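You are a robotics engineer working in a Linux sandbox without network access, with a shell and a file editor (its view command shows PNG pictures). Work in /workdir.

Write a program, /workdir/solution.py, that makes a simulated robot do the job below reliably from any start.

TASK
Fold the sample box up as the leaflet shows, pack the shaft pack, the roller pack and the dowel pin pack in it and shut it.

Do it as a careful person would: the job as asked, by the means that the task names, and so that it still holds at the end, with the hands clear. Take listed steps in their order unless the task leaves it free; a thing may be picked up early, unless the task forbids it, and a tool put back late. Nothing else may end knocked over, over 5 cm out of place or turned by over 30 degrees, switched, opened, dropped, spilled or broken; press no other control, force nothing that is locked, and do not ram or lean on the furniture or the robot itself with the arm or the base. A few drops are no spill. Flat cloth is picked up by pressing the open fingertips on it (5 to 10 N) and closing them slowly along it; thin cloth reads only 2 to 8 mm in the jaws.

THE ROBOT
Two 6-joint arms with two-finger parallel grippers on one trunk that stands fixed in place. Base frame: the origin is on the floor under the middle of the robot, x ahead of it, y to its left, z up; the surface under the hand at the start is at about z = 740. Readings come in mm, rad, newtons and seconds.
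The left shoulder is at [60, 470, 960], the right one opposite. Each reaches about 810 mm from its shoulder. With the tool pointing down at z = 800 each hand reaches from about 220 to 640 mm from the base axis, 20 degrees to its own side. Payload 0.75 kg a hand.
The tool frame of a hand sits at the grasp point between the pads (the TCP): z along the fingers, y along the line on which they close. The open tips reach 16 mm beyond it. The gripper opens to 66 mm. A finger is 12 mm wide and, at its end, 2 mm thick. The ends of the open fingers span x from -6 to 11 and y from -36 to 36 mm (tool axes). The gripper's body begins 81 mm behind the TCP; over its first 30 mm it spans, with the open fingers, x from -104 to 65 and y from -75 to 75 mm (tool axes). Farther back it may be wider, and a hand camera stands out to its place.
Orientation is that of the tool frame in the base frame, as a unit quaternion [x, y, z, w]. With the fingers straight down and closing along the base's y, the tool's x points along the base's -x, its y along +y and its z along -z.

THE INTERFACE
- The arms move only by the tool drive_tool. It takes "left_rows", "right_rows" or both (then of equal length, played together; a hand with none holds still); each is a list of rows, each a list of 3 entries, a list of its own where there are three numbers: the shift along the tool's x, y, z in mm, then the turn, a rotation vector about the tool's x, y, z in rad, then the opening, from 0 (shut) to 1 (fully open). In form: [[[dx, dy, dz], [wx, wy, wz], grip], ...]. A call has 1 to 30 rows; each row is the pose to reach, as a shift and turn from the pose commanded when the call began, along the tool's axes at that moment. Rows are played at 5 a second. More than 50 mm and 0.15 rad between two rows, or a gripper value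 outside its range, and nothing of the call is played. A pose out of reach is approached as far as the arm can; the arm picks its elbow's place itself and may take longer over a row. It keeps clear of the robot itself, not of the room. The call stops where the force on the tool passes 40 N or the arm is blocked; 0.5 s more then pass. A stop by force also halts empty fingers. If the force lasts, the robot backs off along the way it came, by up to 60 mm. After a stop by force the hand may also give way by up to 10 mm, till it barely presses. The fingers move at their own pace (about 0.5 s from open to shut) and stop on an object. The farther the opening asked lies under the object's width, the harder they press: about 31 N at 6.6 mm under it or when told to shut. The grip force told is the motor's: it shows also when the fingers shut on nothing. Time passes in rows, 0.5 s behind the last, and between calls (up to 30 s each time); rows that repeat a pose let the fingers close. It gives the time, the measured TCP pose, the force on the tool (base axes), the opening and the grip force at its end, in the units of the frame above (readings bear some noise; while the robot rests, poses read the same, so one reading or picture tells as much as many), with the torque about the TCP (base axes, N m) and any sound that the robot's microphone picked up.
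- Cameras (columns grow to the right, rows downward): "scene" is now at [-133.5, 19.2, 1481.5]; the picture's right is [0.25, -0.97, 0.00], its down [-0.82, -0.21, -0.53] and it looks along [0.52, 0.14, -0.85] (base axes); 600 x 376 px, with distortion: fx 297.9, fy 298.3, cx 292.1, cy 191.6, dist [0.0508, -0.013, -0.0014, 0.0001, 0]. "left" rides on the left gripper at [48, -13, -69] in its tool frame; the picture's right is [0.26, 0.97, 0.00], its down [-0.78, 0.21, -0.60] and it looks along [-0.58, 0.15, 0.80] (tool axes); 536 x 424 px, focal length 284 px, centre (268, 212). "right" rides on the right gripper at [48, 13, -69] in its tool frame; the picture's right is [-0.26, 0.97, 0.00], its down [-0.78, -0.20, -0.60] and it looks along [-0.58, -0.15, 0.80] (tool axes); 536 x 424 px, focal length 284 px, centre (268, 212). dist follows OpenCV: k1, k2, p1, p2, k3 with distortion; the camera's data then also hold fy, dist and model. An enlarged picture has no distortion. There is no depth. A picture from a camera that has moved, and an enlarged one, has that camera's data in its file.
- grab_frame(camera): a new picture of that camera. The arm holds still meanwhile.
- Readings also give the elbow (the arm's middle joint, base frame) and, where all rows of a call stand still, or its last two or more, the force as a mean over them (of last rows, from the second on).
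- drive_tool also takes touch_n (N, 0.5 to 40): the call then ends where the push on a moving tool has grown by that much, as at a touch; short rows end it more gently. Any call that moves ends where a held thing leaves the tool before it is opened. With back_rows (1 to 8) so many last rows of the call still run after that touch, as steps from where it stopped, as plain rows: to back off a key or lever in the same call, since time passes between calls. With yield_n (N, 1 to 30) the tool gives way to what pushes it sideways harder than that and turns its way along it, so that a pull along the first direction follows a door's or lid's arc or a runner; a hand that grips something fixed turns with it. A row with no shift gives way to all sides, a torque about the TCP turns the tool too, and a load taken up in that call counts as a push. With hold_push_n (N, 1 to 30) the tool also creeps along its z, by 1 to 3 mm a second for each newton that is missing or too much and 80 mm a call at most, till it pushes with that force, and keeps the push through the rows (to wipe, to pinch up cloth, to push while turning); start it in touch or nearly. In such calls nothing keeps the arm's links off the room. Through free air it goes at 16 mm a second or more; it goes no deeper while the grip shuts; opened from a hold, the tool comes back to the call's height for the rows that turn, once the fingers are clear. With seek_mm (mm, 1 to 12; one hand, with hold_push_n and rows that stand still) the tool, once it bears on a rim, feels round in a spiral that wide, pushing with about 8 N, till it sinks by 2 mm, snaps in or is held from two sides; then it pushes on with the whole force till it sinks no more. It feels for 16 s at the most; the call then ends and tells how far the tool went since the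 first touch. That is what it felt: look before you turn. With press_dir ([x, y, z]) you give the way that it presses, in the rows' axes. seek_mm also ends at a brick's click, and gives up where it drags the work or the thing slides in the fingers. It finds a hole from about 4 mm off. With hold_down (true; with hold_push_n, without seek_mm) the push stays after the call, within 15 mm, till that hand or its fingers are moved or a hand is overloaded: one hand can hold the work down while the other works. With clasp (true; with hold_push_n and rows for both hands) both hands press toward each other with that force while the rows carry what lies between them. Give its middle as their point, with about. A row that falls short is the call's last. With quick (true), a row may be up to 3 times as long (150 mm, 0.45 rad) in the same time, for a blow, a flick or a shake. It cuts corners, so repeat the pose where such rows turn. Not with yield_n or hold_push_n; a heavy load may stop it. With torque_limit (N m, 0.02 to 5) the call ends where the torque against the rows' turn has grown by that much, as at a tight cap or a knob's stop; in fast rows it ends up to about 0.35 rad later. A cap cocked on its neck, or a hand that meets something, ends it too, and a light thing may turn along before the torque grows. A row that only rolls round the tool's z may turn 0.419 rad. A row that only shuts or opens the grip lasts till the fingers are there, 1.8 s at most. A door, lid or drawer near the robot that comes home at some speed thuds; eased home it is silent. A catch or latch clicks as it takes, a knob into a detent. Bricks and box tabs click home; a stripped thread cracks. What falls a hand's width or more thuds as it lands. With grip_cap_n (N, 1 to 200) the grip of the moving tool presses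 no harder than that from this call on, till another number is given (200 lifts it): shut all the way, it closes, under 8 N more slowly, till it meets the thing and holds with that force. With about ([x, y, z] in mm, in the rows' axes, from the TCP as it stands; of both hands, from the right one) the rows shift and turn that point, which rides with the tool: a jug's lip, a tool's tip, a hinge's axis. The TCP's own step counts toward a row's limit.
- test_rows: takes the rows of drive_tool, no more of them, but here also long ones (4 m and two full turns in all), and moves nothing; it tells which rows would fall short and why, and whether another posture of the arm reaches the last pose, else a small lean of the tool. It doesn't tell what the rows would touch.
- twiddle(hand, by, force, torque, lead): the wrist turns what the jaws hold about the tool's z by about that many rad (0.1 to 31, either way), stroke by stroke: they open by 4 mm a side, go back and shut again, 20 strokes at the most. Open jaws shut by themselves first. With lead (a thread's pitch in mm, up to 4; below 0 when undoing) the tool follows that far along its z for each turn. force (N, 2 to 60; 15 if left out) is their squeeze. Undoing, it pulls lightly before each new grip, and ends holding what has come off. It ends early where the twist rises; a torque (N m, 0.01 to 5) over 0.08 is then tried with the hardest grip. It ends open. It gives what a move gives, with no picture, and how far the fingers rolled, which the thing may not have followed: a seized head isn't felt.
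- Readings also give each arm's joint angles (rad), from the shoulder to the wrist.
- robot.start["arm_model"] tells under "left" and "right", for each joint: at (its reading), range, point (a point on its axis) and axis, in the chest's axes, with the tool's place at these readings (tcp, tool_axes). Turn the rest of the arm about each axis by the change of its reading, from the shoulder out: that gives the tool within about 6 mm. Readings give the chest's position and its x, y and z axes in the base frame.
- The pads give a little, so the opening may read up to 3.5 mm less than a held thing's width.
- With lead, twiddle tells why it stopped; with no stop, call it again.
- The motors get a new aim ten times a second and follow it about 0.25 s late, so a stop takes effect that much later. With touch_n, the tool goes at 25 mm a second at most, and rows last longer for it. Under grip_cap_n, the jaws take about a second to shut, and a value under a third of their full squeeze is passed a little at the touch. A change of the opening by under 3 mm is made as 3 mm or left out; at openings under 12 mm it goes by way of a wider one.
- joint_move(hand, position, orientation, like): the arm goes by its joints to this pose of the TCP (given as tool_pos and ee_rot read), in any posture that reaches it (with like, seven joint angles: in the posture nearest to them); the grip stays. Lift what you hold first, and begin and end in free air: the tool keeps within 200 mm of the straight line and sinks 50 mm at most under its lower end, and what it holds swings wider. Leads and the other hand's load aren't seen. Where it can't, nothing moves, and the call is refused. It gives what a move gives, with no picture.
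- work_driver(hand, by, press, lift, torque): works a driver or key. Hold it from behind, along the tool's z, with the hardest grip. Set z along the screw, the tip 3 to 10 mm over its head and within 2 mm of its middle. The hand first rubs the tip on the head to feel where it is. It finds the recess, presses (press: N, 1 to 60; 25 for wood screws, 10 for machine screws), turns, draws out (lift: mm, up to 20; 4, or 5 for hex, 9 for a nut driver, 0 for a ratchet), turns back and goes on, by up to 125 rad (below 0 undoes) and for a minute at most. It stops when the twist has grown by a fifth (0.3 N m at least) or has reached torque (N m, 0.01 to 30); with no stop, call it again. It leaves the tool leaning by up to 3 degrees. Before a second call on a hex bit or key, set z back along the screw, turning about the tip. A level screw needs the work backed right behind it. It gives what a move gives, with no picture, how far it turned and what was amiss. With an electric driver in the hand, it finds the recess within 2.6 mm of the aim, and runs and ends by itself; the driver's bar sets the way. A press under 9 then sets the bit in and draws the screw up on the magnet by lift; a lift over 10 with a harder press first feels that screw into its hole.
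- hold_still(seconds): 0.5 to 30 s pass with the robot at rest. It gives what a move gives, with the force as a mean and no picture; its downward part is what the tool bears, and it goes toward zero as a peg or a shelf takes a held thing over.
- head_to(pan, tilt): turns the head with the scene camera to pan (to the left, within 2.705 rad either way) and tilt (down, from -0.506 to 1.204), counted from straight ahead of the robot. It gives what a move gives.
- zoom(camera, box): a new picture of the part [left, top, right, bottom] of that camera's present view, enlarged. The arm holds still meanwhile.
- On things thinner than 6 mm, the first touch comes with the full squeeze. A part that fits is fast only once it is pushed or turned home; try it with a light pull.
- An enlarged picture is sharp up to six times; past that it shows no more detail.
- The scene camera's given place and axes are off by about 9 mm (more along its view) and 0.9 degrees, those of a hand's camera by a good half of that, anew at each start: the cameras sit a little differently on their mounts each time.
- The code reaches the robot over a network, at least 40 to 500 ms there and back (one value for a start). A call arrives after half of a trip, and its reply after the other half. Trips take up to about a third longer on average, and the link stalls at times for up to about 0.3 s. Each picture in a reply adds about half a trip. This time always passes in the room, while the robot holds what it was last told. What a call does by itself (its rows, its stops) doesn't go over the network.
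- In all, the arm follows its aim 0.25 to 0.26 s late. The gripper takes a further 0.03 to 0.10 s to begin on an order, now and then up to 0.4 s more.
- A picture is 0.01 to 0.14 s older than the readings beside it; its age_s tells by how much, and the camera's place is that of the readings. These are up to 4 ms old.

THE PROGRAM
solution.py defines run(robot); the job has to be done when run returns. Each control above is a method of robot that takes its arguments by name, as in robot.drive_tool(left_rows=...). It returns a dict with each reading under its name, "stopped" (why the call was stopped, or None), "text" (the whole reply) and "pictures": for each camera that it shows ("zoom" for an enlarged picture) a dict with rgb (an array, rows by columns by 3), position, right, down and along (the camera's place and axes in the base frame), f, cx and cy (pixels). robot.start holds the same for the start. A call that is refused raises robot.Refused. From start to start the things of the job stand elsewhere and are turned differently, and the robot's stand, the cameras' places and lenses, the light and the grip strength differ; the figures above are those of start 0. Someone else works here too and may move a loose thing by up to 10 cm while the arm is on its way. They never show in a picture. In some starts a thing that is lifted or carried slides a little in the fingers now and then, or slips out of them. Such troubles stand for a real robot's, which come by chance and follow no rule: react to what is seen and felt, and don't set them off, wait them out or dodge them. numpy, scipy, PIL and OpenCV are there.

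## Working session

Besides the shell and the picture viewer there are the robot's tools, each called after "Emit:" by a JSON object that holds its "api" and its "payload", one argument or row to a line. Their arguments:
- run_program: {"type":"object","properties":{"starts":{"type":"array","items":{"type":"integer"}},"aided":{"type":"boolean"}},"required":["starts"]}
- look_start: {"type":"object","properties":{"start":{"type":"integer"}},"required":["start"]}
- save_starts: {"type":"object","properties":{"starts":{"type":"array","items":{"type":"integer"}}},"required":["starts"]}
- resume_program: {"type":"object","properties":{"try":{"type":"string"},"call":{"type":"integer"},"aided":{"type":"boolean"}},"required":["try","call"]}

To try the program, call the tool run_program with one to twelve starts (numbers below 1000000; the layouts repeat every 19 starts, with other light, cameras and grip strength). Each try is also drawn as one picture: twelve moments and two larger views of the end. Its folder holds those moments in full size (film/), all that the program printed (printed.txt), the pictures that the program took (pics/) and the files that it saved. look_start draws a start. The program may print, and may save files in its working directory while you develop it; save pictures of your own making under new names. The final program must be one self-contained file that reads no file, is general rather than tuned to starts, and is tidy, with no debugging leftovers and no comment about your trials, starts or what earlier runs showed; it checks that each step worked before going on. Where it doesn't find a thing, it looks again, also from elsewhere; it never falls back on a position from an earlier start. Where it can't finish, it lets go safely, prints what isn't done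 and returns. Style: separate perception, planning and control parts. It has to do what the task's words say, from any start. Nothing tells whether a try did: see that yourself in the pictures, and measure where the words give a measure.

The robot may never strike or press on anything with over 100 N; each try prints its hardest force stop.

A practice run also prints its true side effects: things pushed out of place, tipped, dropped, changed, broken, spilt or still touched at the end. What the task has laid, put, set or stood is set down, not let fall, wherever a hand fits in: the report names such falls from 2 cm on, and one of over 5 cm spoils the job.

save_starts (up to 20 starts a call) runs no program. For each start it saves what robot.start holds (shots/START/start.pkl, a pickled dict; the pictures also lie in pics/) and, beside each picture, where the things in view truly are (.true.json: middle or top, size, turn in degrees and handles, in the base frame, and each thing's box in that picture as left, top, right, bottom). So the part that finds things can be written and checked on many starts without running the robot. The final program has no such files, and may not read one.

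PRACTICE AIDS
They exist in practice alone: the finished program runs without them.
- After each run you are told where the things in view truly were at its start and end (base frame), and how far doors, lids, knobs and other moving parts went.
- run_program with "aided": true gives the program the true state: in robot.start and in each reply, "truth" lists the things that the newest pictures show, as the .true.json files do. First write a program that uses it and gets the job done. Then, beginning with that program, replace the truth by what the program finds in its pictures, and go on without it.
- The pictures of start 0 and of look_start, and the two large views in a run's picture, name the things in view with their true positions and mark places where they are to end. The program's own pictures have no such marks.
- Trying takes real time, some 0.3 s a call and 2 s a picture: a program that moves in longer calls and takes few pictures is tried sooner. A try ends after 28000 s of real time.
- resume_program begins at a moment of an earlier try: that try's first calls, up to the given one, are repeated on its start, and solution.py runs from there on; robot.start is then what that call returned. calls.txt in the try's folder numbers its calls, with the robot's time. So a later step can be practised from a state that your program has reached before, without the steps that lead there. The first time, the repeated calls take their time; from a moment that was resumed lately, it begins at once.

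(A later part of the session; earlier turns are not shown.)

```bash
cd /workdir && cat src/hands.py src/control.py
```

```text
FREE = np.zeros(3)


def slack(path):
    """The same poses with no push."""
    return [Step(step.pose, force=FREE) for step in path]


class Hands:
    """What the hands can do. Each skill also tells the world what it expects to have changed."""

    def __init__(self, world, control, room):
        self.world, self.control, self.room, self.held = world, control, room, None

    def rise(self, hand, height=105):
        """Lifts the fingertips straight up to this height over the table, if they are lower."""
        C = self.control
        low = TABLE + height - apply(C.goal(hand), (0, 0, TIP))[2]
        if low > 5:
            C.go(hand, Step(force=FREE), raised(C.goal(hand), min(10, low)), raised(C.goal(hand), low), step=45)

    def travel(self, hand, T):
        self.rise(hand)
        self.control.jump(hand, T)

    def rest(self, hand):
        self.travel(hand, pose(aim(0, 0), (260, -560 * SIDE[hand], 1000)))

    def stand_back(self, hand, u, v, tilt=10, height=180):
        """Stands back toward the hand's own end of the box, with the camera on a place of it."""
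        box = self.world.box()
        self.travel(hand, self.room.view(hand, apply(box, (u, v, 0)), box[:3, :3] @ aim(90 * SIDE[hand], tilt), height))
        if self.control.arms[hand].step.width < OPEN:
            self.control.go(hand, Step(width=OPEN))

    def withdraw(self):
        """Gets both hands clear from wherever they are. A pack in the hand is set down first."""
        C = self.control
        if C.carrying and C.arms["right"].width > 12:
            for _ in range(14):
                if C.miss("right")[2] < 9:
                    C.go("right", raised(C.goal("right"), -8), step=8, hold=1)
        C.carrying = False
        for hand in HANDS + HANDS:
            T = C.tool(hand)
            if apply(T, (0, 0, TIP))[2] < TABLE + 140:
                with contextlib.suppress(Stopped):
                    width = min(C.arms[hand].width + (12 if C.arms[hand].width > 4 else 0), OPEN)
                    C.go(hand, Step(force=FREE), Step(width=width), Step(), raised(backed(T, 30), 10), step=15, grip_cap_n=200)
                    self.rise(hand, 160)
        self.let_go()
        for hand in HANDS:
            self.rest(hand)
            C.go(hand, Step(width=OPEN), grip_cap_n=200)

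    def approach(self, hand, T, width, within, hover=12):
        """Comes down to just over a pose and lines up there."""
        self.travel(hand, raised(T, 85))
        self.control.go(hand, Step(raised(T, 60), width), raised(T, hover), step=25)
        self.control.settle(hand, within, level=True)

    def press(self, force, width, **places):
        """Sets the fingertips of each hand on the card and presses."""
        C = self.control
        for hand, T in places.items():
            self.travel(hand, raised(T, 95))
        C.play({h: [Step(raised(T, 70), width), raised(T, 15)] for h, T in places.items()})
        C.play({h: [T, Step(force=-force * UP, at=(0, 0, TIP))] for h, T in places.items()}, step=6, hold=1)

    def hold(self, name):
        """Holds the blank down at one of the HOLDS, till let_go."""
        hand, T = HOLDS[name]
        self.press(16, 2, **{hand: self.world.box() @ T})
        self.held = name
        self.world.nudge(2, 0.5)
        if name == "back wall":
            self.world.expect(back=(0, 0.05), lid=(0, 0.05), base=(self.world.angle("base") + self.world.angle("back"), 4))

    def let_go(self):
        if self.held == "back wall":
            self.rise("left", 180)
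            self.world.expect(base=(0, 0.05), back=(self.world.angle("base"), 6), lid=(0, 2))
        if self.held:
            hand, self.held = HOLDS[self.held][0], None
            self.stand_back(hand, 0, -120 if hand == "right" else 40)

    def drag(self, goal):
        """Slides the blank toward a new pose under lightly pressing fingers, as far as they follow it in one go."""
        C, start, force = self.control, self.world.box(), 5.0
        mm, angle = gap(start, goal)
        share = min(1.0, 140 / (mm + 1), 0.45 / (angle + 0.01))
        end = blend(start, goal, share * 1.12)
        grips = self.room.drag_grips(start, end)
        if len(grips) == 1:
            end = pose(start[:3, :3], end[:3, 3])
        self.press(force, OPEN, **{h: start @ G for h, G in grips.items()})
        paths = {}
        for hand, G in grips.items():
            poses = [blend(start, end, t) @ G for t in np.linspace(0, 1, 5)]
            paths[hand] = [Step(b, force=force * (0.25 * unit(b[:3, 3] - a[:3, 3] + 1e-6) - UP)) for a, b in zip(poses, poses[1:])]
        self.world.place(blend(start, end, 0.88), 5 + 0.1 * mm * share, 3 * (3 - len(grips)))
        C.play(paths, step=10, spin=0.04, hold=1)
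        for hand in grips:
            C.settle(hand, within=3, tries=2, level=True)
        eased = {h: pose(C.goal(h)[:3, :3], np.append(C.tool(h)[:2, 3], C.goal(h)[2, 3])) for h in grips}
        C.play({h: [Step(T, force=-force * UP), Step(force=FREE), raised(T, 10), raised(T, 102)] for h, T in eased.items()})

    def carry(self, goal):
        """The right hand takes the tray lightly by its front wall and slides it to a new pose."""
        C, start = self.control, self.world.box()
        self.approach("right", start @ FRONT_GRIP, 40, 2.0, hover=40)
        C.go("right", start @ FRONT_GRIP, Step(width=6), hold=2, step=20)
        grip = inv(start) @ C.tool("right")
        C.go("right", *[blend(start, goal, t) @ FRONT_GRIP for t in np.linspace(0, 1, 5)[1:]], step=15, spin=0.06, hold=1)
        C.settle("right", 3.0, tries=2, level=True)
        self.world.place(C.tool("right") @ inv(grip), 4, 2)
        C.go("right", Step(width=40), Step(), raised(C.goal("right"), 90))

    def lift_edge(self, panel, squeeze):
        """Prises a flat panel's edge off the table: one fingertip stands by the crease, the other squeezes the edge and rises."""
        C, hand, fork = self.control, worker(panel), Fork(self.world.box(), panel, *LIFTS[panel])

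        def anchored():
            return np.append(apply(inv(fork.frame) @ C.tool(hand), fork.finger(-1, C.arms[hand].width))[:2], CARD / 2)

        T = fork.pose(-1, lift_anchor(fork), -1)
        self.approach(hand, T, OPEN, 1.0)
        C.go(hand, T, Step(force=-LIFT_PRESS * UP, at=fork.finger(-1)), step=5, hold=1)
        width = min(fork.length - anchored()[0], OPEN)
        C.go(hand, Step(fork.pose(-1, anchored(), -1, width), width - 8), hold=3, grip_cap_n=squeeze)
        anchor = anchored()
        C.go(hand, fork.pose(-1, anchor, LIFT_DIP, C.arms[hand].width))
        C.go(hand, *lift_path(fork, anchor), spin=0.14)
        T = C.goal(hand)
        C.go(hand, Step(width=min(C.arms[hand].width + 4, OPEN), force=FREE), raised(T, 3), Step(width=OPEN), backed(T, 25),
             raised(backed(T, 25), 80), grip_cap_n=200)
        self.world.nudge(3, 2)
        self.world.expect(**{panel: (10, 9)})

    def push_over(self, panel, peak):
        """Bends a lifted panel far past upright, since the card springs about half the way back."""
        C, W, fork = self.control, self.world, Fork(self.world.box(), panel, *PUSHES[panel])
        path = push_over_path(fork, W.angle(panel), peak)
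        self.approach("left", path[0].pose, OPEN, 1.5, hover=25)
        C.go("left", path[0], step=20)
        C.go("left", *path[1:], step=8, hold=1)
        C.settle("left", 2.0, tries=2)
        if peak > 165:
            C.go("left", Step(force=-6 * UP), hold=1)
        back = slack(push_over_path(fork, 85, peak)[-2:0:-1])
        C.go("left", *back, raised(back[-1].pose, 70), step=15)
        W.nudge()
        W.expect(**{panel: (rest_after(peak), 5)}, **{ear: (-25, 10) for ear in EARS if PANELS[ear].parent == panel})

    def fold_ear(self, ear):
        C, W, hand, side = self.control, self.world, worker(ear), PANELS[ear].parent
        turn_in, sweep, pinch = ear_paths(W.box(), ear, W.angle(side))
        if W.angle(ear) < 30:
            self.travel(hand, raised(turn_in[0].pose, 95))
            C.go(hand, Step(raised(turn_in[0].pose, 60), OPEN), turn_in[0], step=25)
            C.go(hand, *turn_in[1:], step=8)
            C.go(hand, *slack(turn_in[-2:2:-1]), raised(turn_in[3].pose, 70), step=25)
        else:
            self.travel(hand, raised(sweep[0].pose, 75))
        C.go(hand, Step(raised(sweep[0].pose, 45), sweep[0].width), sweep[0], step=25)
        C.go(hand, *sweep[1:], step=8)
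        C.settle(hand, 2.0, tries=2)
        C.go(hand, *pinch[3:], hold=1)
        C.go(hand, *pinch[::-1], raised(pinch[0].pose, 75), step=15)
        W.nudge()
        W.expect(**{ear: (86, 8), side: (W.angle(side), 3)})

    def wedge(self, hand, path, step):
        """Slides the lower finger in under a lifted edge and along the path."""
        self.approach(hand, path[0].pose, OPEN, 2.0, hover=15)
        self.control.go(hand, path[0], step=20)
        self.control.settle(hand, 1.0)
        self.control.go(hand, *path[1:], step=step)

    def curl_front(self):
        fork = Fork(self.world.box(), "front", 0, 0)
        path = curl_path(fork)
        self.wedge("right", path, 8)
        self.control.go("right", *slack(path[-2:-4:-1]), shift(fork.direction(65 * X_AXIS)) @ path[-3].pose, step=15)
        self.world.nudge()
        self.world.expect(front=(22, 9), top=(2, 4), inner=(self.world.angle("inner"), 5))

    def fold_knee(self):
        C, fork = self.control, Fork(self.world.box(), "front", 0, 0)
        path = knee_path(fork, self.world.angle("front") + 3)
        self.approach("right", shift(fork.direction(15 * X_AXIS)) @ path[0].pose, path[0].width, 3.0, hover=0)
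        C.go("right", *path, step=8)
        C.go("right", Step(force=-7 * UP), hold=1)
        C.go("right", *slack(path[-2:-5:-1]), shift(fork.direction(50 * X_AXIS)) @ path[-4].pose, step=15)
        self.world.nudge()
        self.world.expect(front=(10, 6), top=(6, 8), inner=(80, 12))

    def roll_front(self):
        """Stands the front wall up, rolls the inner wall down behind it and keeps the two lightly pinched. Tells whether they met."""
        C, fork = self.control, Fork(self.world.box(), "front", ROLL_AT, 0)
        path = roll_path(fork)
        self.approach("right", shift(fork.direction((50, 0, 25))) @ path[0].pose, OPEN, 3.0, hover=0)
        C.go("right", path[0])
        C.settle("right", 1.0)
        C.go("right", *path[1:], step=8, spin=0.06)
        C.go("right", *[Step(fork.pose(1, (0.5, 0, z), 0, w), w, FREE) for w, z in ((14, 20), (10, 17), (6, 14), (4, 12))], hold=2)
        self.world.expect(front=(52, 8), top=(40, 15), inner=(75, 20))
        if C.arms["right"].width > 14:
            C.go("right", *[Step(step.pose, step.width, FREE) for step in path[-1:-7:-1]], raised(path[-6].pose, 50), step=15)
            return False
        C.go("right", Step(width=7.5), hold=2)
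        return True

    def seat_front(self):
        """While the right hand pinches the front wall, the left one presses its top till the tabs click. Both let go."""
        C, box, heard = self.control, self.world.box(), self.control.clicks
        self.let_go()
        T = seat_pose(box, apply(inv(box) @ C.tool("right"), (0, 0, TIP))[1] + 1.5)
        away = shift(box[:3, :3] @ (0, 85, 14)) @ T
        self.travel("left", raised(away, 50))
        C.go("left", Step(raised(away, 30), 0), away, raised(T, 8))
        C.settle("left", 1.0, level=True)
        C.go("left", T, Step(raised(T, -3), force=-12 * UP), step=4, hold=1)
        for force in (24, 31):
            if C.clicks < heard + 2:
                C.go("left", Step(force=-force * UP), hold=1)
        locked = C.clicks >= heard + 2
        C.go("right", Step(width=24), Step(), Step(shift(box[:3, 0] * 20) @ C.goal("right"), 24 if locked else OPEN), hold=1)
        C.go("left", Step(force=FREE), raised(T, 8), away)
        self.stand_back("left", 0, 40)
        self.rise("right")
        self.world.nudge(3, 1.5)
        if locked:
            self.world.expect(front=(90, 0.05), top=(79, 0.05), inner=(101, 0.05), earFL=(89, 0.05), earFR=(89, 0.05))

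    def press_front(self):
        """Presses the front wall's top straight down, so that the tabs sit all the way in."""
        T = self.world.box() @ TOP_PRESS
        self.approach("right", T, 0, 1.0, hover=10)
        self.control.go("right", T, Step(force=-31 * UP, at=(0, 0, TIP)), step=4, hold=1)
        self.rise("right")
        self.world.nudge()

    def raise_back(self):
        fork = Fork(self.world.box(), "back", 0, 0)
        path = back_path(fork)
        self.wedge("left", path, 12)
        out = shift(fork.direction(75 * X_AXIS)) @ path[3].pose
        self.control.go("left", *slack(path[-2:2:-1]), out, raised(out, 130), step=20)
        self.world.nudge(4, 2)
        self.world.expect(back=(20, 10), lid=(0, 3), flap=(self.world.angle("flap"), 8))

    def take_pack(self, T, drawn_in, opening, width, height):
        """Grips a pack, slides it to where the arm can lift it and lifts it. Tells whether it is in the hand."""
        C = self.control
        self.approach("right", T, opening, 1.5, hover=35)
        C.go("right", T, step=15)
        C.go("right", Step(width=0), hold=5, grip_cap_n=20)
        if not -6 < C.arms["right"].width - width < 12:
            C.go("right", Step(width=opening), Step(), Step(), raised(T, 100), grip_cap_n=200)
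            return False
        C.carrying = True
        C.go("right", raised(drawn_in, 2), raised(drawn_in, min(height, 15)), raised(drawn_in, height), step=10, hold=1)
        return True

    def put_pack(self, T, width, height):
        """Carries the pack at this height to over its place, lowers it and lets go."""
        C = self.control
        C.go("right", *self.room.way_round("right", C.goal("right"), raised(T, height)), step=22, spin=0.09)
        C.settle("right", 1.0, level=True)
        if height > 10:
            C.go("right", raised(T, 10), step=15)
            C.settle("right", 1.0, level=True)
        C.go("right", raised(T, -1), step=6, hold=1)
        C.carrying = False
        C.go("right", Step(width=width + 8), Step(), Step(), raised(T, 100), grip_cap_n=200)

    def shove(self, hand, start, end):
        if hand == "left":
            self.rest("right")
        self.approach(hand, start, 0, 3.0, hover=30)
        self.control.go(hand, start, end, blend(end, start, 0.2), step=12)
        self.rest(hand)
        self.control.go(hand, Step(width=OPEN))

    def swing_lid(self):
        """The left hand stands the back wall up, leans the lid over the box and stays there."""
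        C, section = self.control, Section(self.world.box(), BEHIND)
        path = swing_path(section)
        start = shift(section.box[:3, 1] * 15) @ path[0].pose
        self.travel("left", raised(start, 130))
        C.go("left", Step(raised(start, 40), 0), path[0], step=25)
        C.go("left", *path[1:], step=14)
        C.go("left", *lean_path(section, 2), spin=0.06, hold=1)
        self.world.nudge(3, 1)
        self.world.expect(back=(89, 3), lid=(55, 6))

    def tuck_flap(self):
        """The right hand brings the lid down with its flap inside the front wall. Tells whether the lid went home."""
        C, section = self.control, Section(self.world.box(), BEFORE)
        path = tuck_path(section)
        self.travel("right", raised(path[0].pose, 55))
        C.go("right", Step(raised(path[0].pose, 20), OPEN), path[0])
        C.settle("right", 1.0)
        C.go("right", *path[1:], step=6, spin=0.06)
        C.go("right", section.step(1, lid_touch(9), 12, 52), section.step(1, lid_touch(9), 10, OPEN), hold=1)
        C.go("right", section.step(1, lid_touch(5), 12, OPEN), step=4, hold=1)
        if C.miss("right")[2] > 8:
            return False
        C.go("right", section.step(1, lid_touch(0), 14, OPEN, (0, -2)), step=4, hold=1)
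        C.go("right", Step(force=-8 * UP), hold=1)
        self.world.expect(back=(89, 3), lid=(90, 3), flap=(88, 3))
        return True

    def leave_lid(self):
        C = self.control
        T = backed(C.goal("left"), 60)
        C.go("left", Step(force=FREE), T, raised(T, 80))
        self.rise("right", 150)


class Stopped(Exception):
    """A step can't go on: a move ended early, or a check failed."""


STIFFNESS = np.array([43.0, 265.0, 227.0, 120.0, 120.0, 10.4])


class Step:
    """A point of a path: the tool's pose, the opening (mm) and the force (N) it exerts at a tool point. None keeps what was."""

    def __init__(self, pose=None, width=None, force=None, at=None):
        self.pose, self.width, self.force, self.at = pose, width, force, at

    def after(self, before):
        return Step(*(b if a is None else a for a, b in zip(vars(self).values(), vars(before).values())))

    def toward(self, other, t):
        force, at = ((1 - t) * np.asarray(a, float) + t * np.asarray(b, float) for a, b in ((self.force, other.force), (self.at, other.at)))
        return Step(blend(self.pose, other.pose, t), other.width, force, at)


def joints_near(hand, T, near):
    """Of the two wrist postures for a pose, the one nearer to the given joint angles."""
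    q = joints_for(hand, T)
    if q is None:
        return None
    other = q * [1, 1, 1, 1, -1, 1] - np.array([0, 0, 0, 1, 0, 1]) * np.copysign(math.pi, q)
    return min((q, other), key=lambda c: np.abs(c - near)[3:].sum())


def lag(q, way):
    """How far the joints rest from their command, by friction and weight, after moving this way (-1 to 1 each)."""
    upper, fore = UPPER * math.sin(q[1] + CRANK), FORE * math.sin(q[1] + q[2])
    hand = WRIST * (math.sin(q[1] + q[2]) * math.cos(q[4]) + math.cos(q[1] + q[2]) * math.sin(q[4]) * math.cos(q[3]))
    rising = np.array([-0.07, 0.38, -0.15, -0.30, -0.22, -0.22])
    falling = np.array([0.13, 2.05 + 0.004 * (upper + fore - 500), 0.75 + 0.0035 * (fore + hand - 300), 0.05, 0.25, 0.25])
    return np.radians(rising * (1 + way) + falling * (1 - way)) / 2


class Arm:
    """What is known of one arm: its readings and its last command."""

    def __init__(self, hand):
        self.hand = hand
        self.way, self.trim = np.zeros(6), np.zeros(6)
        self.q = self.read = self.width = self.force = self.command = self.step = self.wanted = self.driven = None

    def take(self, reply):
        h = self.hand
        self.q = np.delete(np.array(reply[h + "_joint angles"], float), 2)
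        self.read = pose(forward(h, self.q)[0][:3, :3], reply[h + "_tool_pos"])
        self.width = reply[h + "_width"]
        self.force = np.array(reply.get(h + "_mean force", reply[h + "_ft_force"]))


class Control:
    """Moves the hands along true poses, making up for joint offsets, friction and the joints' give."""

    def __init__(self, robot, world):
        self.robot, self.world, self.carrying, self.clicks = robot, world, False, 0
        self.arms = {h: Arm(h) for h in HANDS}
        self.take(robot.start)
        for hand in HANDS:
            self.restart(hand, OPEN)

    def take(self, reply):
        self.reply = reply
        self.clicks += str(reply.get("heard")).count("click")
        for arm in self.arms.values():
            arm.take(reply)

    def call(self, control, **arguments):
        try:
            self.take(control(**arguments))
        except self.robot.Refused as refusal:
            raise Stopped(str(refusal)) from None

    def restart(self, hand, width):
        """Takes the measured pose for the commanded one, as the robot does after a stop."""
        arm = self.arms[hand]
        arm.command, arm.wanted, arm.driven, arm.trim = arm.read.copy(), arm.q.copy(), arm.q.copy(), np.zeros(6)
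        arm.step = Step(self.tool(hand), width, np.zeros(3), (0, 0, TIP))

    def tool(self, hand):
        arm = self.arms[hand]
        return self.world.tool(hand, arm.q, arm.read)

    def goal(self, hand):
        return self.arms[hand].step.pose

    def miss(self, hand):
        """How far the fingertips are from where they should be."""
        return apply(self.tool(hand), (0, 0, TIP)) - apply(self.goal(hand), (0, 0, TIP))

    def readings_for(self, hand, T, near=None):
        q = joints_for(hand, T) if near is None else joints_near(hand, T, near)
        if q is None:
            raise Stopped(f"the {hand} hand can't reach {np.round(T[:3, 3])}")
        return q - self.world.joint_error(hand, q)

    def jump(self, hand, T):
        """Goes to a pose by the joints, through free air."""
        arm = self.arms[hand]
        q = self.readings_for(hand, T)
        way = np.clip((q - arm.q) / 0.01, -1, 1)
        C = forward(hand, q - lag(q, way))[0]
        self.call(self.robot.joint_move, hand=hand, position=C[:3, 3].tolist(), like=np.insert(q, 2, 0).tolist(),
                  orientation=Rotation.from_matrix(C[:3, :3]).as_quat().tolist())
        if self.reply["stopped"]:
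            self.restart(hand, arm.step.width)
            raise Stopped(self.reply["stopped"])
        arm.command, arm.wanted, arm.driven, arm.way, arm.trim = C, q, q, way, np.zeros(6)
        arm.step = Step(T, force=np.zeros(3)).after(arm.step)

    def go(self, hand, *path, **options):
        self.play({hand: path}, **options)

    def settle(self, hand, within=2.0, tries=3, level=False):
        """Adds to the command what the joints fall short by, until the fingertips are in place (level: at any height)."""
        arm = self.arms[hand]
        for _ in range(tries):
            miss = self.miss(hand) * (1, 1, not level)
            if np.linalg.norm(miss) < within:
                break
            error = self.readings_for(hand, shift(-miss) @ self.tool(hand) if level else self.goal(hand), arm.q) - arm.q
            sticky = np.array([False, True, True, False, False, False])
            beyond = error * arm.way < 0
            clear = np.abs(error) > np.radians(np.where(sticky & beyond, 0.25, 0.05))
            arm.trim = arm.trim + error * (clear & ~(sticky & beyond))
            arm.way = np.where(clear, np.sign(error), arm.way)
            self.go(hand, Step(), hold=1, trimmed=True)

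    def play(self, paths, step=30.0, spin=0.11, hold=0, trimmed=False, wary=False, **options):
        """Plays paths (poses or Steps) for one hand or both; step and spin are the most that a row moves.

        The joints' friction shows as force, so after a first force stop the rest is tried once more, slowly."""
        rows = self.rows(paths, step, spin, hold, trimmed)
        for first in range(0, len(next(iter(rows.values()))), 30):
            chunk = {h: r[first:first + 30] for h, r in rows.items()}
            arguments = {}
            for h, part in chunk.items():
                moves = [(inv(self.arms[h].command) @ row["command"], row["step"].width / OPEN) for row in part]
                arguments[h + "_rows"] = [[D[:3, 3].tolist(), rotvec(D[:3, :3]).tolist(), float(g)] for D, g in moves]
            self.call(self.robot.drive_tool, **arguments, **options)
            for h, part in chunk.items():
                vars(self.arms[h]).update(part[-1])
            trouble = self.reply["stopped"] or next((v for k, v in self.reply.items() if "out of reach" in k), None)
            if trouble:
                for h in chunk:
                    self.restart(h, self.arms[h].step.width)
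                row, short = re.search(r"row (\d+)", trouble), re.search(r"short by ([\d.]+) mm", trouble)
                strained = "passed its limit" in trouble and not wary
                harmless = ("left the tool" in trouble and not self.carrying) or (short and float(short.group(1)) < 8)
                if row is None or not (strained or harmless):
                    raise Stopped(trouble)
                done = first + int(row.group(1)) - strained
                rest = {h: [row["step"] for row in r[done:]] for h, r in rows.items()}
                if rest[h]:
                    return self.play(rest, min(step, 6.0) if strained else step, spin, wary=wary or strained, **options)
                for h, r in rows.items():
                    self.arms[h].step = r[-1]["step"]
                return

    def rows(self, paths, step, spin, hold, trimmed):
        now = {h: self.arms[h].step for h in paths}
        dense = {h: [] for h in paths}
        for i in range(max(len(p) for p in paths.values())):
            entries = {h: p[min(i, len(p) - 1)] for h, p in paths.items()}
            then = {h: (e if isinstance(e, Step) else Step(e)).after(now[h]) for h, e in entries.items()}
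            sizes = [(*gap(now[h].pose, then[h].pose), np.linalg.norm(np.subtract(now[h].force, then[h].force))) for h in paths]
            count = max(1, math.ceil(np.max(np.array(sizes) / (step, spin, 5.0)) - 1e-6))
            for h in paths:
                dense[h] += [now[h].toward(then[h], k / count) for k in range(1, count + 1)]
            now = then
        rows = {h: [] for h in paths}
        for h in paths:
            arm = self.arms[h]
            q, last, way = arm.wanted, arm.driven, arm.way
            for k, s in enumerate(dense[h] + dense[h][-1:] * hold):
                q = self.readings_for(h, s.pose, q)
                trim = arm.trim * (1.0 if trimmed else max(0.0, 1 - (k + 1) / min(3, len(dense[h]))))
                driven = q + levers(h, q, s.at) @ s.force / STIFFNESS
                way = np.clip(way + (driven - last) / math.radians(0.08), -1, 1)
                rows[h].append(dict(command=forward(h, driven + trim - lag(q, way))[0], step=s, wanted=q, driven=driven, way=way, trim=trim))
                last = driven
        for h in paths:
            commands = [self.arms[h].command] + [row["command"] for row in rows[h]]
            if (np.array([gap(a, b) for a, b in zip(commands, commands[1:])]) > (48.0, 0.147)).any():
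                if spin < 0.02:
                    raise Stopped(f"the {h} wrist would have to swing round")
                return self.rows(paths, step * 0.75, spin * 0.75, hold, trimmed)
        return rows
```

```bash
cd /workdir && cat src/eyes.py src/survey.py src/dev.py; cat mk dr lg exp.py
```

```text
class Eyes:
    """Takes pictures and brings the world up to date with them."""

    PACK_AREAS = (cuboid(200, 640, -400, 130, TABLE, TABLE), cuboid(200, 700, -600, -130, TABLE, TABLE), cuboid(200, 700, -150, 350, TABLE, TABLE))

    def __init__(self, robot, world, control):
        self.robot, self.world, self.control, self.scene = robot, world, control, None

    def picture(self, name, box=None):
        """A new picture, with the parts that the robot itself hides marked."""
        reply = self.robot.zoom(camera=name, box=box) if box else self.robot.grab_frame(camera=name)
        cam = Camera(reply["pictures"]["zoom" if box else name])
        if name in HANDS:
            cam.hand, cam.q = name, self.control.arms[name].q.copy()
        to_camera = inv(self.world.camera(cam))
        for hand, arm in self.control.arms.items():
            tool = to_camera @ self.control.tool(hand)
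            grow = cam.f[0] * (0.035 if hand == name else 0.012)
            for side in (1, -1):
                cam.block(apply(tool, finger_corners(side, arm.width)), grow)
            if hand != name:
                for body in HAND_BODY:
                    cam.block(apply(tool, body), grow)
                elbow, wrist = forward(hand, arm.q)[1][2:4]
                for link in ((SHOULDER[hand], elbow), (elbow, wrist)):
                    cam.block(apply(to_camera, np.vstack([end + cuboid(-32, 32, -32, 32, -32, 32) for end in link])), grow)
        if name == "scene":
            cam.block(apply(to_camera, TRUNK_PLATE), 3)
        return cam

    def overview(self):
        self.scene = self.picture("scene")
        return TopView(self.scene, self.world.camera(self.scene))

    def close_up(self, points):
        """An enlarged scene picture that takes in these points."""
        px, size = self.scene.project(points, self.world.camera(self.scene)), self.scene.size
        half = size / 2 * np.clip(((px.max(0) - px.min(0) + 16) / size).max(), 0.2, 1.0)
        middle = np.clip((px.max(0) + px.min(0)) / 2, half, size - half)
        return self.picture("scene", [int(c) for c in (*(middle - half), *(middle + half))])

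    def box_picture(self, name):
        if name in HANDS:
            return self.picture(name)
        frames = fold(self.world.angles())
        return self.close_up(np.vstack([apply(self.world.box() @ frames[n], p.corners) for n, p in PANELS.items()]))

    def see_box(self, name, **doubts):
        """Fits the box in a new picture. doubts gives, for creases that may stand anywhere, the angles to try first."""
        W, cam = self.world, self.box_picture(name)
        before = W.x.copy(), W.P.copy()
        for crease, candidates in doubts.items():
            W.expect(**{crease: (W.likeliest(cam, crease, candidates), 5)})
        if W.see_box(cam):
            return True
        W.x, W.P = before
        return False

    def find_box(self, spread=40):
        """Looks for the box all over the table, turned by up to spread degrees from where it was thought to be."""
        W, known = self.world, self.world.box()
        near = known[:2, 3] if known[0, 3] > 0 else np.array([400.0, 0.0])
        found, score = self.overview().find_box(W.angles(), near, yaw_of(known) + np.arange(-spread, spread, 2.5))
        if score < 0.3:
            return False
        mm, angle = gap(found, known)
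        if mm > 12 or angle > 0.09:
            W.place(found, 14, 3)
        return self.see_box("scene")

    def see_room(self):
        view = self.overview()
        self.world.leaflet, self.world.table_end = view.find_leaflet(), view.find_table_end()

    def note_pack(self, cam, name):
        """Looks for a pack in a picture. Walls of the box that stand before its last known place may hide part of it."""
        W, blocked = self.world, cam.blocked.copy()
        T, known = W.camera(cam), W.packs.get(name)
        for panel, frame in fold(W.angles()).items():
            frame = W.box() @ frame
            if known and abs(frame[2, 2]) < 0.7 and apply(inv(frame), [T[:3, 3], known.pose[:3, 3]])[:, 2].prod() < 0:
                cam.block(apply(inv(T) @ frame, PANELS[panel].corners), 2)
        pack = find_pack(cam, T, name, W.floor)
        cam.blocked = blocked
        if pack and pack.seen > 0.25:
            W.packs[name] = pack
            return pack
        return None

    def see_packs(self, names):
        """Looks for packs with the scene camera; gives those that it didn't find."""
        for area in self.PACK_AREAS:
            if names:
                cam = self.close_up(area)
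                names = [name for name in names if not self.note_pack(cam, name)]
        return names


class TopView:
    """A picture laid onto the table: rows run along x, columns along y."""

    PITCH, ORIGIN = 4.0, np.array([120.0, -640.0])

    def __init__(self, cam, T):
        self.eye = T[:3, 3]
        x, y = np.meshgrid(np.arange(self.ORIGIN[0], 880, self.PITCH), np.arange(self.ORIGIN[1], 800, self.PITCH), indexing="ij")
        px = cam.project(np.stack([x, y, np.full_like(x, TABLE)], -1), T)
        self.x, self.y = x, y
        self.seen = (px > 0).all(-1) & (px < cam.size - 1).all(-1) & (sample(cam.blocked, px) == 0)
        self.rgb = sample(cam.smooth, px)
        self.value = self.rgb.max(-1)
        self.grey = self.rgb.min(-1) > 0.8 * self.value
        self.table_value = np.median(self.value[self.seen & self.grey & (x < 600) & (np.abs(y) < 400)])

    def shadow(self, points):
        """Where points hide the table from the camera."""
        return (self.eye + (points - self.eye) * (TABLE - self.eye[2]) / (points[:, 2:] - self.eye[2]))[:, :2]

    def find_box(self, angles, near, yaws):
        """Slides the outline of the box, folded as given, over the card-coloured area. Gives its pose and a score up to 1."""
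        card = card_colour(self.rgb) * self.seen
        frames, half, best = fold(angles), 96, (None, -1.0)
        for yaw in yaws:
            shape = np.zeros((2 * half + 1, 2 * half + 1), np.uint8)
            for name, panel in PANELS.items():
                spots = self.shadow(apply(on_table(*near, yaw) @ frames[name], panel.corners)) - near
                cv2.fillConvexPoly(shape, cv2.convexHull(np.round(spots[:, ::-1] / self.PITCH + half).astype(np.int32)), 1)
            ring = cv2.dilate(shape, np.ones((13, 13))) - shape
            score = cv2.filter2D(card.astype(np.float32), -1, shape / shape.sum() - ring / ring.sum(), borderType=cv2.BORDER_CONSTANT) / 2
            k = np.unravel_index(score.argmax(), score.shape)
            if score[k] > best[1]:
                best = on_table(self.x[k], self.y[k], yaw), float(score[k])
        return best

    def find_leaflet(self):
        """The ends of the foot of the big white sheet that stands behind the work, or None."""
        white = (self.seen & self.grey & (self.value > 1.45 * self.table_value)).astype(np.uint8)
        white = cv2.morphologyEx(cv2.morphologyEx(white, cv2.MORPH_CLOSE, np.ones((3, 3))), cv2.MORPH_OPEN, np.ones((3, 3)))
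        count, labels, stats, _ = cv2.connectedComponentsWithStats(white)
        big = [k for k in range(1, count) if stats[k, cv2.CC_STAT_WIDTH] * self.PITCH > 250]
        if not big:
            return None
        sheet = labels == max(big, key=lambda k: stats[k, cv2.CC_STAT_AREA])
        hull = cv2.convexHull(np.column_stack([self.x[sheet], self.y[sheet]]).astype(np.float32))
        hull = cv2.approxPolyDP(hull, 7, True)[:, 0].astype(float)
        edges = zip(hull, np.roll(hull, -1, 0))
        return np.array(max(edges, key=lambda e: (e[0][1] - e[1][1]) ** 3 / np.sum((e[0] - e[1]) ** 2)))

    def find_table_end(self):
        """The y at which the table ends on the right."""
        band = (self.x[:, 0] > 280) & (self.x[:, 0] < 700)
        plain = (self.grey & (self.value > 0.62 * self.table_value))[band].sum(0) / np.maximum(self.seen[band].sum(0), 1)
        y = self.y[0]
        off = (y < -200) & (plain < 0.35)
        return float(y[off].max()) if off.any() else float(y[0])


PACKS = {"shaft pack": (164.0, 24.0, 24.0), "roller pack": (86.0, 30.0, 28.0), "dowel pin pack": (70.0, 44.0, 20.0)}


def pack_colour(name, rgb):
    """Which pixels have this pack's colour: the shaft's is blue, the rollers' yellow and the dowel pins' green."""
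    r, g, b = np.moveaxis(rgb, -1, 0)
    if name == "shaft pack":
        return b - np.maximum(r, g) > 0.18 * b + 3
    if name == "roller pack":
        return (g - b > 0.36 * r + 3) & (r > g)
    return g - np.maximum(r, b) > 0.08 * g + 2


class Pack:
    """A pack as it lies: the pose of the middle of its underside (x along its length), and its length, width and height."""

    def __init__(self, pose, size, match=1.0, seen=1.0):
        self.pose, self.size, self.match, self.seen = pose, np.array(size), match, seen

    def corners(self):
        length, width, height = self.size
        return apply(self.pose, cuboid(-length / 2, length / 2, -width / 2, width / 2, 0, height))

    def distance(self, points):
        q = np.abs(apply(inv(self.pose), points) - UP * self.size[2] / 2) - self.size / 2
        return np.linalg.norm(np.maximum(q, 0), axis=-1) + np.minimum(q.max(-1), 0)


def pack_patches(cam, name):
    """Outlines of the biggest patches of a pack's colour, each with the white label that it frames."""
    def hull_of(mask):
        return cv2.convexHull(np.argwhere(mask)[:, ::-1].astype(np.int32))

    rgb, free = cam.smooth, cam.blocked == 0
    value = rgb.max(-1)
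    grey = free & (rgb.min(-1) > 0.75 * value)
    white = grey & (value > 1.5 * np.median(value[grey]))
    _, whites = cv2.connectedComponents(white.astype(np.uint8))
    areas = np.bincount(whites.ravel())
    colour = pack_colour(name, rgb) & free
    solid = cv2.morphologyEx(colour.astype(np.uint8), cv2.MORPH_OPEN, np.ones((2, 2)))
    count, groups = cv2.connectedComponents(cv2.dilate(solid, np.ones((9, 9))))
    for k in 1 + np.argsort(-np.bincount((groups * solid).ravel(), minlength=count)[1:])[:4]:
        own = (groups == k) & (solid > 0)
        inside = cv2.fillConvexPoly(np.zeros_like(solid), hull_of(own), 1) > 0
        label = white & (np.bincount(whites[inside], minlength=len(areas)) > 0.15 * areas)[whites]
        yield hull_of(own | label | colour & (cv2.dilate(label.astype(np.uint8), np.ones((9, 9))) > 0))


def find_pack(cam, T, name, floor):
    """Fits the pack's outline to the patches of its colour. floor(x, y) gives the height of what it would lie on."""
    length, width, height = PACKS[name]
    found = []
    for hull in pack_patches(cam, name):
        spots = cam.on_level(hull[:, 0], T, TABLE + height / 2)
        centre, sides, angle = cv2.minAreaRect(spots[:, :2].astype(np.float32))
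        if not (150 < centre[0] < 800 and abs(centre[1]) < 700 and 0.4 * length < max(sides) < length + 70):
            continue
        patch = cv2.fillConvexPoly(np.zeros_like(cam.blocked), hull, 1)
        start = (*centre, angle + 90 * (sides[1] > sides[0]))
        for size, favour in (((length, width, height), 0.06), ((length, height, width), 0.0))[:1 + (width != height)]:
            pack = fit_pack(cam, T, patch, size, start, floor(*centre))
            found.append((pack.match * min(pack.seen + 0.3, 1) + favour, pack))
    best = max(found, key=lambda f: f[0], default=(0, None))[1]
    return best if best and best.match > 0.75 else None


def fit_pack(cam, T, patch, size, start, level):
    x, y, w, h = cv2.boundingRect(patch)
    rim = max(w, h) // 2 + 10
    window = np.s_[y:y + h + 2 * rim, x:x + w + 2 * rim]
    weight = np.pad((2.0 * patch - 1) * (cam.blocked == 0), rim)[window].astype(np.float32)

    def lying(p):
        return Pack(pose(rot(UP * math.radians(p[2])), (p[0], p[1], level)), size)

    def outline(p):
        px = np.clip(cam.project(lying(p).corners(), T) - (x - rim, y - rim), -3000, 3000)
        return cv2.fillConvexPoly(np.zeros(weight.shape, np.uint8), cv2.convexHull((px * 16).astype(np.int32)), 255, cv2.LINE_AA, 4)

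    def cost(p):
        return -float(outline(p).ravel() @ weight.ravel())

    tries = [minimize(cost, p, method="Nelder-Mead", options=dict(initial_simplex=np.vstack([p, p + np.diag([6.0, 6.0, 10.0])]), xatol=0.2, fatol=1e9))
             for p in (np.add(start, (0, 0, a)) for a in (0, -25, 25))]
    best = min(tries, key=lambda t: t.fun).x
    pack, inside = lying(best), outline(best) > 127
    pack.match = (inside & (weight > 0)).sum() / ((inside & (weight < 0)) | (weight > 0)).sum()
    pack.seen = (inside & (weight != 0)).sum() / max(inside.sum(), 1)
    return pack

import pickle, time, builtins, base64, zlib, traceback, sys, os
_f=open('log.txt','w')
def log(*a,**k): builtins.print(*a,**k,file=_f,flush=True)
np.set_printoptions(suppress=True,linewidth=200,precision=1)
TN={'left side':'sideL','right side':'sideR','left front ear':'earFL','right front ear':'earFR','left back ear':'earBL','right back ear':'earBR','front wall':'front','wall top':'top','inner wall':'inner','back wall':'back','lid':'lid','lid flap':'flap','left lid wing':'wingL','right lid wing':'wingR'}
class Spy:
    def __init__(s,robot): s.r=robot; s.n=0; s.start=robot.start; s.Refused=robot.Refused; s.truth={}; s.fresh={}; s.t=0; s.note(robot.start)
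    def note(s,r):
        s.t=r.get('clock',s.t)
        if r.get('pictures'):
            s.pic=r['pictures']
            if r.get('truth'): s.fresh={t['name'].replace('sample box ',''):t for t in r['truth']}; s.truth.update(s.fresh)
    def __getattr__(s,name):
        def f(**kw):
            try: r=getattr(s.r,name)(**kw)
            except Exception as e: log('   REFUSED',s.n,name,e); raise
            finally: s.n+=1
            s.note(r)
            ex=[(k,v) for k,v in r.items() if not k.startswith(('left_','right_','text','truth','chest','head','pictures','stopped','clock','left joints','right joints','stops so far','taken'))]
            if r.get('stopped'): ex.append(r['stopped'])
            if ex and name not in('zoom','test_rows'): log('   EXTRA',s.n,ex)
            return r
        return f
    def angles(s): return {TN[k]:v['now'] for k,v in s.fresh.items() if k in TN and 'now' in v}
    def tell(s):
        b=s.fresh.get('sample box',{})
        return f"{b.get('centre')} {b.get('yaw')} {b.get('tilt')} "+' '.join(f"{k}={v:.0f}" for k,v in s.angles().items() if abs(v)>0.5)
def felt(C,h):
    a=C.arms[h]; qc=joints_near(h,a.command,a.q)
    if qc is None: return np.zeros(3)
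    tau=(qc+lag(a.q,a.way)-a.q)*STIFFNESS; w=1/np.array([0.12,1.5,1.0,0.4,0.4,0.1])
    return np.linalg.lstsq(levers(h,a.q,a.step.at)*w[:,None],tau*w,rcond=None)[0]
def caller():
    f=sys._getframe(2)
    while f.f_code.co_name in('go','settle','g','play','travel','approach','wedge','press','rise','look','see_box','inspect'): f=f.f_back
    return f'{f.f_code.co_name}:{f.f_lineno}'
def show(C,tag,*hands):
    for h in hands or HANDS:
        a=C.arms[h];T=C.tool(h);Bi=inv(C.world.box());R=Bi[:3,:3]
        log(f"   .{C.robot.n} {tag} {h[0]} tip={apply(Bi@T,[0,0,TIP])} d={R@C.miss(h)} f={R@felt(C,h)} w={a.width}")
def draw_fit(cam,T,angles,name=None,up=1):
    im=cv2.resize(cam.rgb,None,fx=up,fy=up,interpolation=cv2.INTER_CUBIC).copy()
    fr=fold(angles); idx,flat=visible_rim(cam,T,fr)
    if len(idx):
        for p in rim_pixels(cam,T,fr,idx,flat): cv2.circle(im,tuple(np.round((p+0.5)*up-0.5).astype(int).tolist()),1,(0,255,0),-1)
    cs,_=cv2.findContours(cv2.resize(cam.blocked,None,fx=up,fy=up),cv2.RETR_LIST,cv2.CHAIN_APPROX_SIMPLE); cv2.drawContours(im,cs,-1,(255,0,0),1)
    if name: cv2.imwrite(name,im[:,:,::-1])
    return im
def world_state(W): return dict(vars(W),x=W.x.copy(),P=W.P.copy(),packs={n:dict(vars(p)) for n,p in W.packs.items()})
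def set_world(W,st): vars(W).update(st); W.x=W.x.copy(); W.P=W.P.copy(); W.packs={n:Pack(**p) for n,p in st['packs'].items()}
def cam_state(cam): return {k:v for k,v in vars(cam).items() if k not in('smooth','brown')}
def cam_from(st):
    cam=Camera.__new__(Camera); vars(cam).update(st); cam.smooth=without_cast(cv2.GaussianBlur(cam.rgb.astype(np.float32),(0,0),0.7)); cam.brown=cam.smooth[...,0]-cam.smooth[...,2]; return cam
def wrap(cls,name):
    def deco(new):
        old=getattr(cls,name)
        def g(self,*a,**k): return new(old,self,*a,**k)
        setattr(cls,name,g)
    return deco
def instrument(spy):
    os.makedirs('d',exist_ok=True)
    @wrap(Control,'play')
    def g(old,C,paths,*a,**k):
        tag=caller()
        try: return old(C,paths,*a,**k)
        finally: show(C,tag,*paths)
    @wrap(Eyes,'picture')
    def g(old,E,*a,**k):
        cam=old(E,*a,**k); E.last=cam
        pickle.dump(dict(cam=cam_state(cam),world=world_state(E.world),truth=spy.fresh),open(f'd/{spy.n:04d}.pkl','wb'))
        return cam
    @wrap(World,'see_box')
    def g(old,W,cam):
        fit=old(W,cam); t=spy.angles(); b=spy.fresh.get('sample box')
        draw_fit(cam,inv(W.box())@W.camera(cam),W.angles(),f'd/fit{spy.n:04d}.jpg')
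        err=f"err={np.r_[W.x[:2]-b['centre'][:2],yaw_of(W.box())-b['yaw']]}" if b else ''
        log(f"  #{spy.n} t={spy.t:.0f} {caller()} {cam.hand or 'scene'}",'NOFIT' if fit is None else f"s={fit['score']:.2f} n={fit['count']:.0f} z={fit['surprise']:.0f}",np.r_[W.x[:2],yaw_of(W.box())],err,
            ' '.join(f"{k}={v:.0f}"+(f"~{W.sigma(k):.0f}" if W.sigma(k)>1.5 else '')+(f"/{t[k]:.0f}" if k in t and abs(t[k]-v)>2 else '') for k,v in W.angles().items() if abs(v)>1 or abs(t.get(k,0))>1))
        return fit
    @wrap(Eyes,'see_box')
    def g(old,E,*a,**k):
        r=old(E,*a,**k); W=E.world
        if MEND:
            bad={k:(v,2) for k,v in spy.angles().items() if abs(v-W.angle(k)-(W.angle('base') if k=='back' else 0))>12 and not(k=='back' and W.angle('base')>1)}
            if bad: log('  MENDED',bad); W.expect(**bad)
        return r
    @wrap(World,'likeliest')
    def g(old,W,cam,crease,*a,**k):
        r=old(W,cam,crease,*a,**k); log(f'  likeliest {crease} {r} /',spy.angles().get(crease)); return r
    @wrap(Eyes,'note_pack')
    def g(old,E,cam,name):
        p=old(E,cam,name); t=spy.fresh.get(name)
        log(f"  #{spy.n} {name} {cam.hand or 'scene'}",p and f"{np.r_[p.pose[:3,3],yaw_of(p.pose)]} m={p.match:.2f} seen={p.seen:.2f} h={p.size[2]}",
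            (f"err={np.r_[p.pose[:2,3]-t['centre'][:2],(yaw_of(p.pose)-t['yaw']+90)%180-90]} z={t['centre'][2]}" if p else f"TRUE {t['centre']}") if t else '')
        return p
    @wrap(Eyes,'see_room')
    def g(old,E):
        old(E); log('  room',E.world.leaflet if E.world.leaflet is None else E.world.leaflet.ravel(),E.world.table_end)
    @wrap(Room,'stand')
    def g(old,R,stages):
        T,st=old(R,stages); log('  stand',np.r_[T[:2,3],yaw_of(T)],st,round(R.ease(T,st))); return T,st
    for name in ('drag','carry','lift_edge','push_over','fold_ear','curl_front','fold_knee','roll_front','seat_front','press_front','raise_back','take_pack','put_pack','swing_lid','tuck_flap','leave_lid','hold','shove'):
        def make(name):
            @wrap(Hands,name)
            def g(old,H,*a,**k):
                log(f'> {name}',*[np.r_[x[:3,3],bearing(-x[:,0]),np.degrees(np.arccos(np.clip(-x[2,2] if x[2,2]<0.9 else 1,-1,1)))] if isinstance(x,np.ndarray) else x for x in a],f'#{spy.n} t={spy.t:.0f}')
                r=old(H,*a,**k)
                if name in PEEK: spy.grab_frame(camera='scene'); log('  peek',spy.tell())
                if r is not None: log('  ->',r)
                return r
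        make(name)
PEEK=()
MEND=True
print=log
def checkpoint(J,name):
    C=J.control
    st=dict(n=C.robot.n,name=name,world=world_state(J.world),arms={h:dict(vars(a),step=vars(a.step)) for h,a in C.arms.items()},clicks=C.clicks,held=J.hands.held,
            job={k:v for k,v in vars(J).items() if k not in('robot','world','control','room','eyes','hands')},scene=J.eyes.scene and dict(cam_state(J.eyes.scene),rgb=np.zeros((1,1,3),np.uint8),blocked=None))
    pickle.dump(st,open(f'ck_{name}.pkl','wb')); log(f'== checkpoint {name} call {C.robot.n} t={C.robot.t}')
def restore(J,blob):
    st=pickle.loads(zlib.decompress(base64.b64decode(blob))); C=J.control
    set_world(J.world,st['world']); C.robot.n=st['n']; vars(J).update(st['job']); C.clicks=st['clicks']; J.hands.held=st['held']; J.eyes.scene=cam_from(st['scene'])
    for h,d in st['arms'].items(): vars(C.arms[h]).update(dict(d,step=Step(**d['step'])))
    return st['name']
def run_stages(robot,last=None):
    spy=Spy(robot); instrument(spy); J=Job(spy); J.TRIES=2; done=restore(J,RESUME) if RESUME else None
    try:
        for f in J.steps().values():
            if done:
                if f.__name__==done: done=None
                continue
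            J.attempt(f) if hasattr(J,'attempt') else f()
            checkpoint(J,f.__name__)
            if f.__name__==last: break
    except Exception:
        log(traceback.format_exc()); show(J.control,'fail')
    log('END',spy.t,spy.tell())
#!/usr/bin/env python3
"""mk exp.py [run-number stage]: builds solution.py (with a checkpoint embedded for resume_program)"""
import sys,glob,base64,zlib,pickle,subprocess,os
os.chdir('/workdir')
blob=None
if len(sys.argv)>2:
    f=glob.glob(f'runs/{int(sys.argv[2]):03d}_*/ck_{sys.argv[3]}.pkl'); f=[x for x in f if len(sys.argv)<5 or f'start{sys.argv[4]}/' in x][0]
    raw=open(f,'rb').read(); blob=base64.b64encode(zlib.compress(raw)).decode(); print('resume',os.path.dirname(f),'call',pickle.loads(raw)['n'])
parts=['base','model','vision','survey','eyes','control','plan','room','hands','job','dev']
src=''.join(open(f'src/{p}.py').read() for p in parts if os.path.exists(f'src/{p}.py'))+f'RESUME={blob!r}\n'+open(sys.argv[1]).read()
open('solution.py','w').write(src); compile(src,'solution.py','exec'); subprocess.run('date')
#!/bin/bash
cd /workdir; echo "$@" | tr ' ' '\n' | OMP_NUM_THREADS=1 xargs -P2 -I{} sh -c 'python3 dry.py {} > /tmp/dry_{}.txt 2>&1'; for s in "$@"; do cat /tmp/dry_$s.txt; done
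#!/bin/bash
# lg RUN START [from-regex] [n]: log without single moves
f=$(ls -d /workdir/runs/$(printf %03d $1)_start$2)/log.txt
grep -v "^   \." $f | awk -v p="${3:-.}" '$0~p{f=1} f' | grep -v "^  File\|^    " | sed -E 's/ (side|ear[BF])[LR]=-?[0-9]+(~[0-9]+)?( |$)/ /g; s/ (side|ear[BF])[LR]=-?[0-9]+(~[0-9]+)?( |$)/ /g; s/ +/ /g; s/:[0-9]+ / /' | cut -c1-${W:-170} | head -${4:-60}
def run(robot): run_stages(robot)
```

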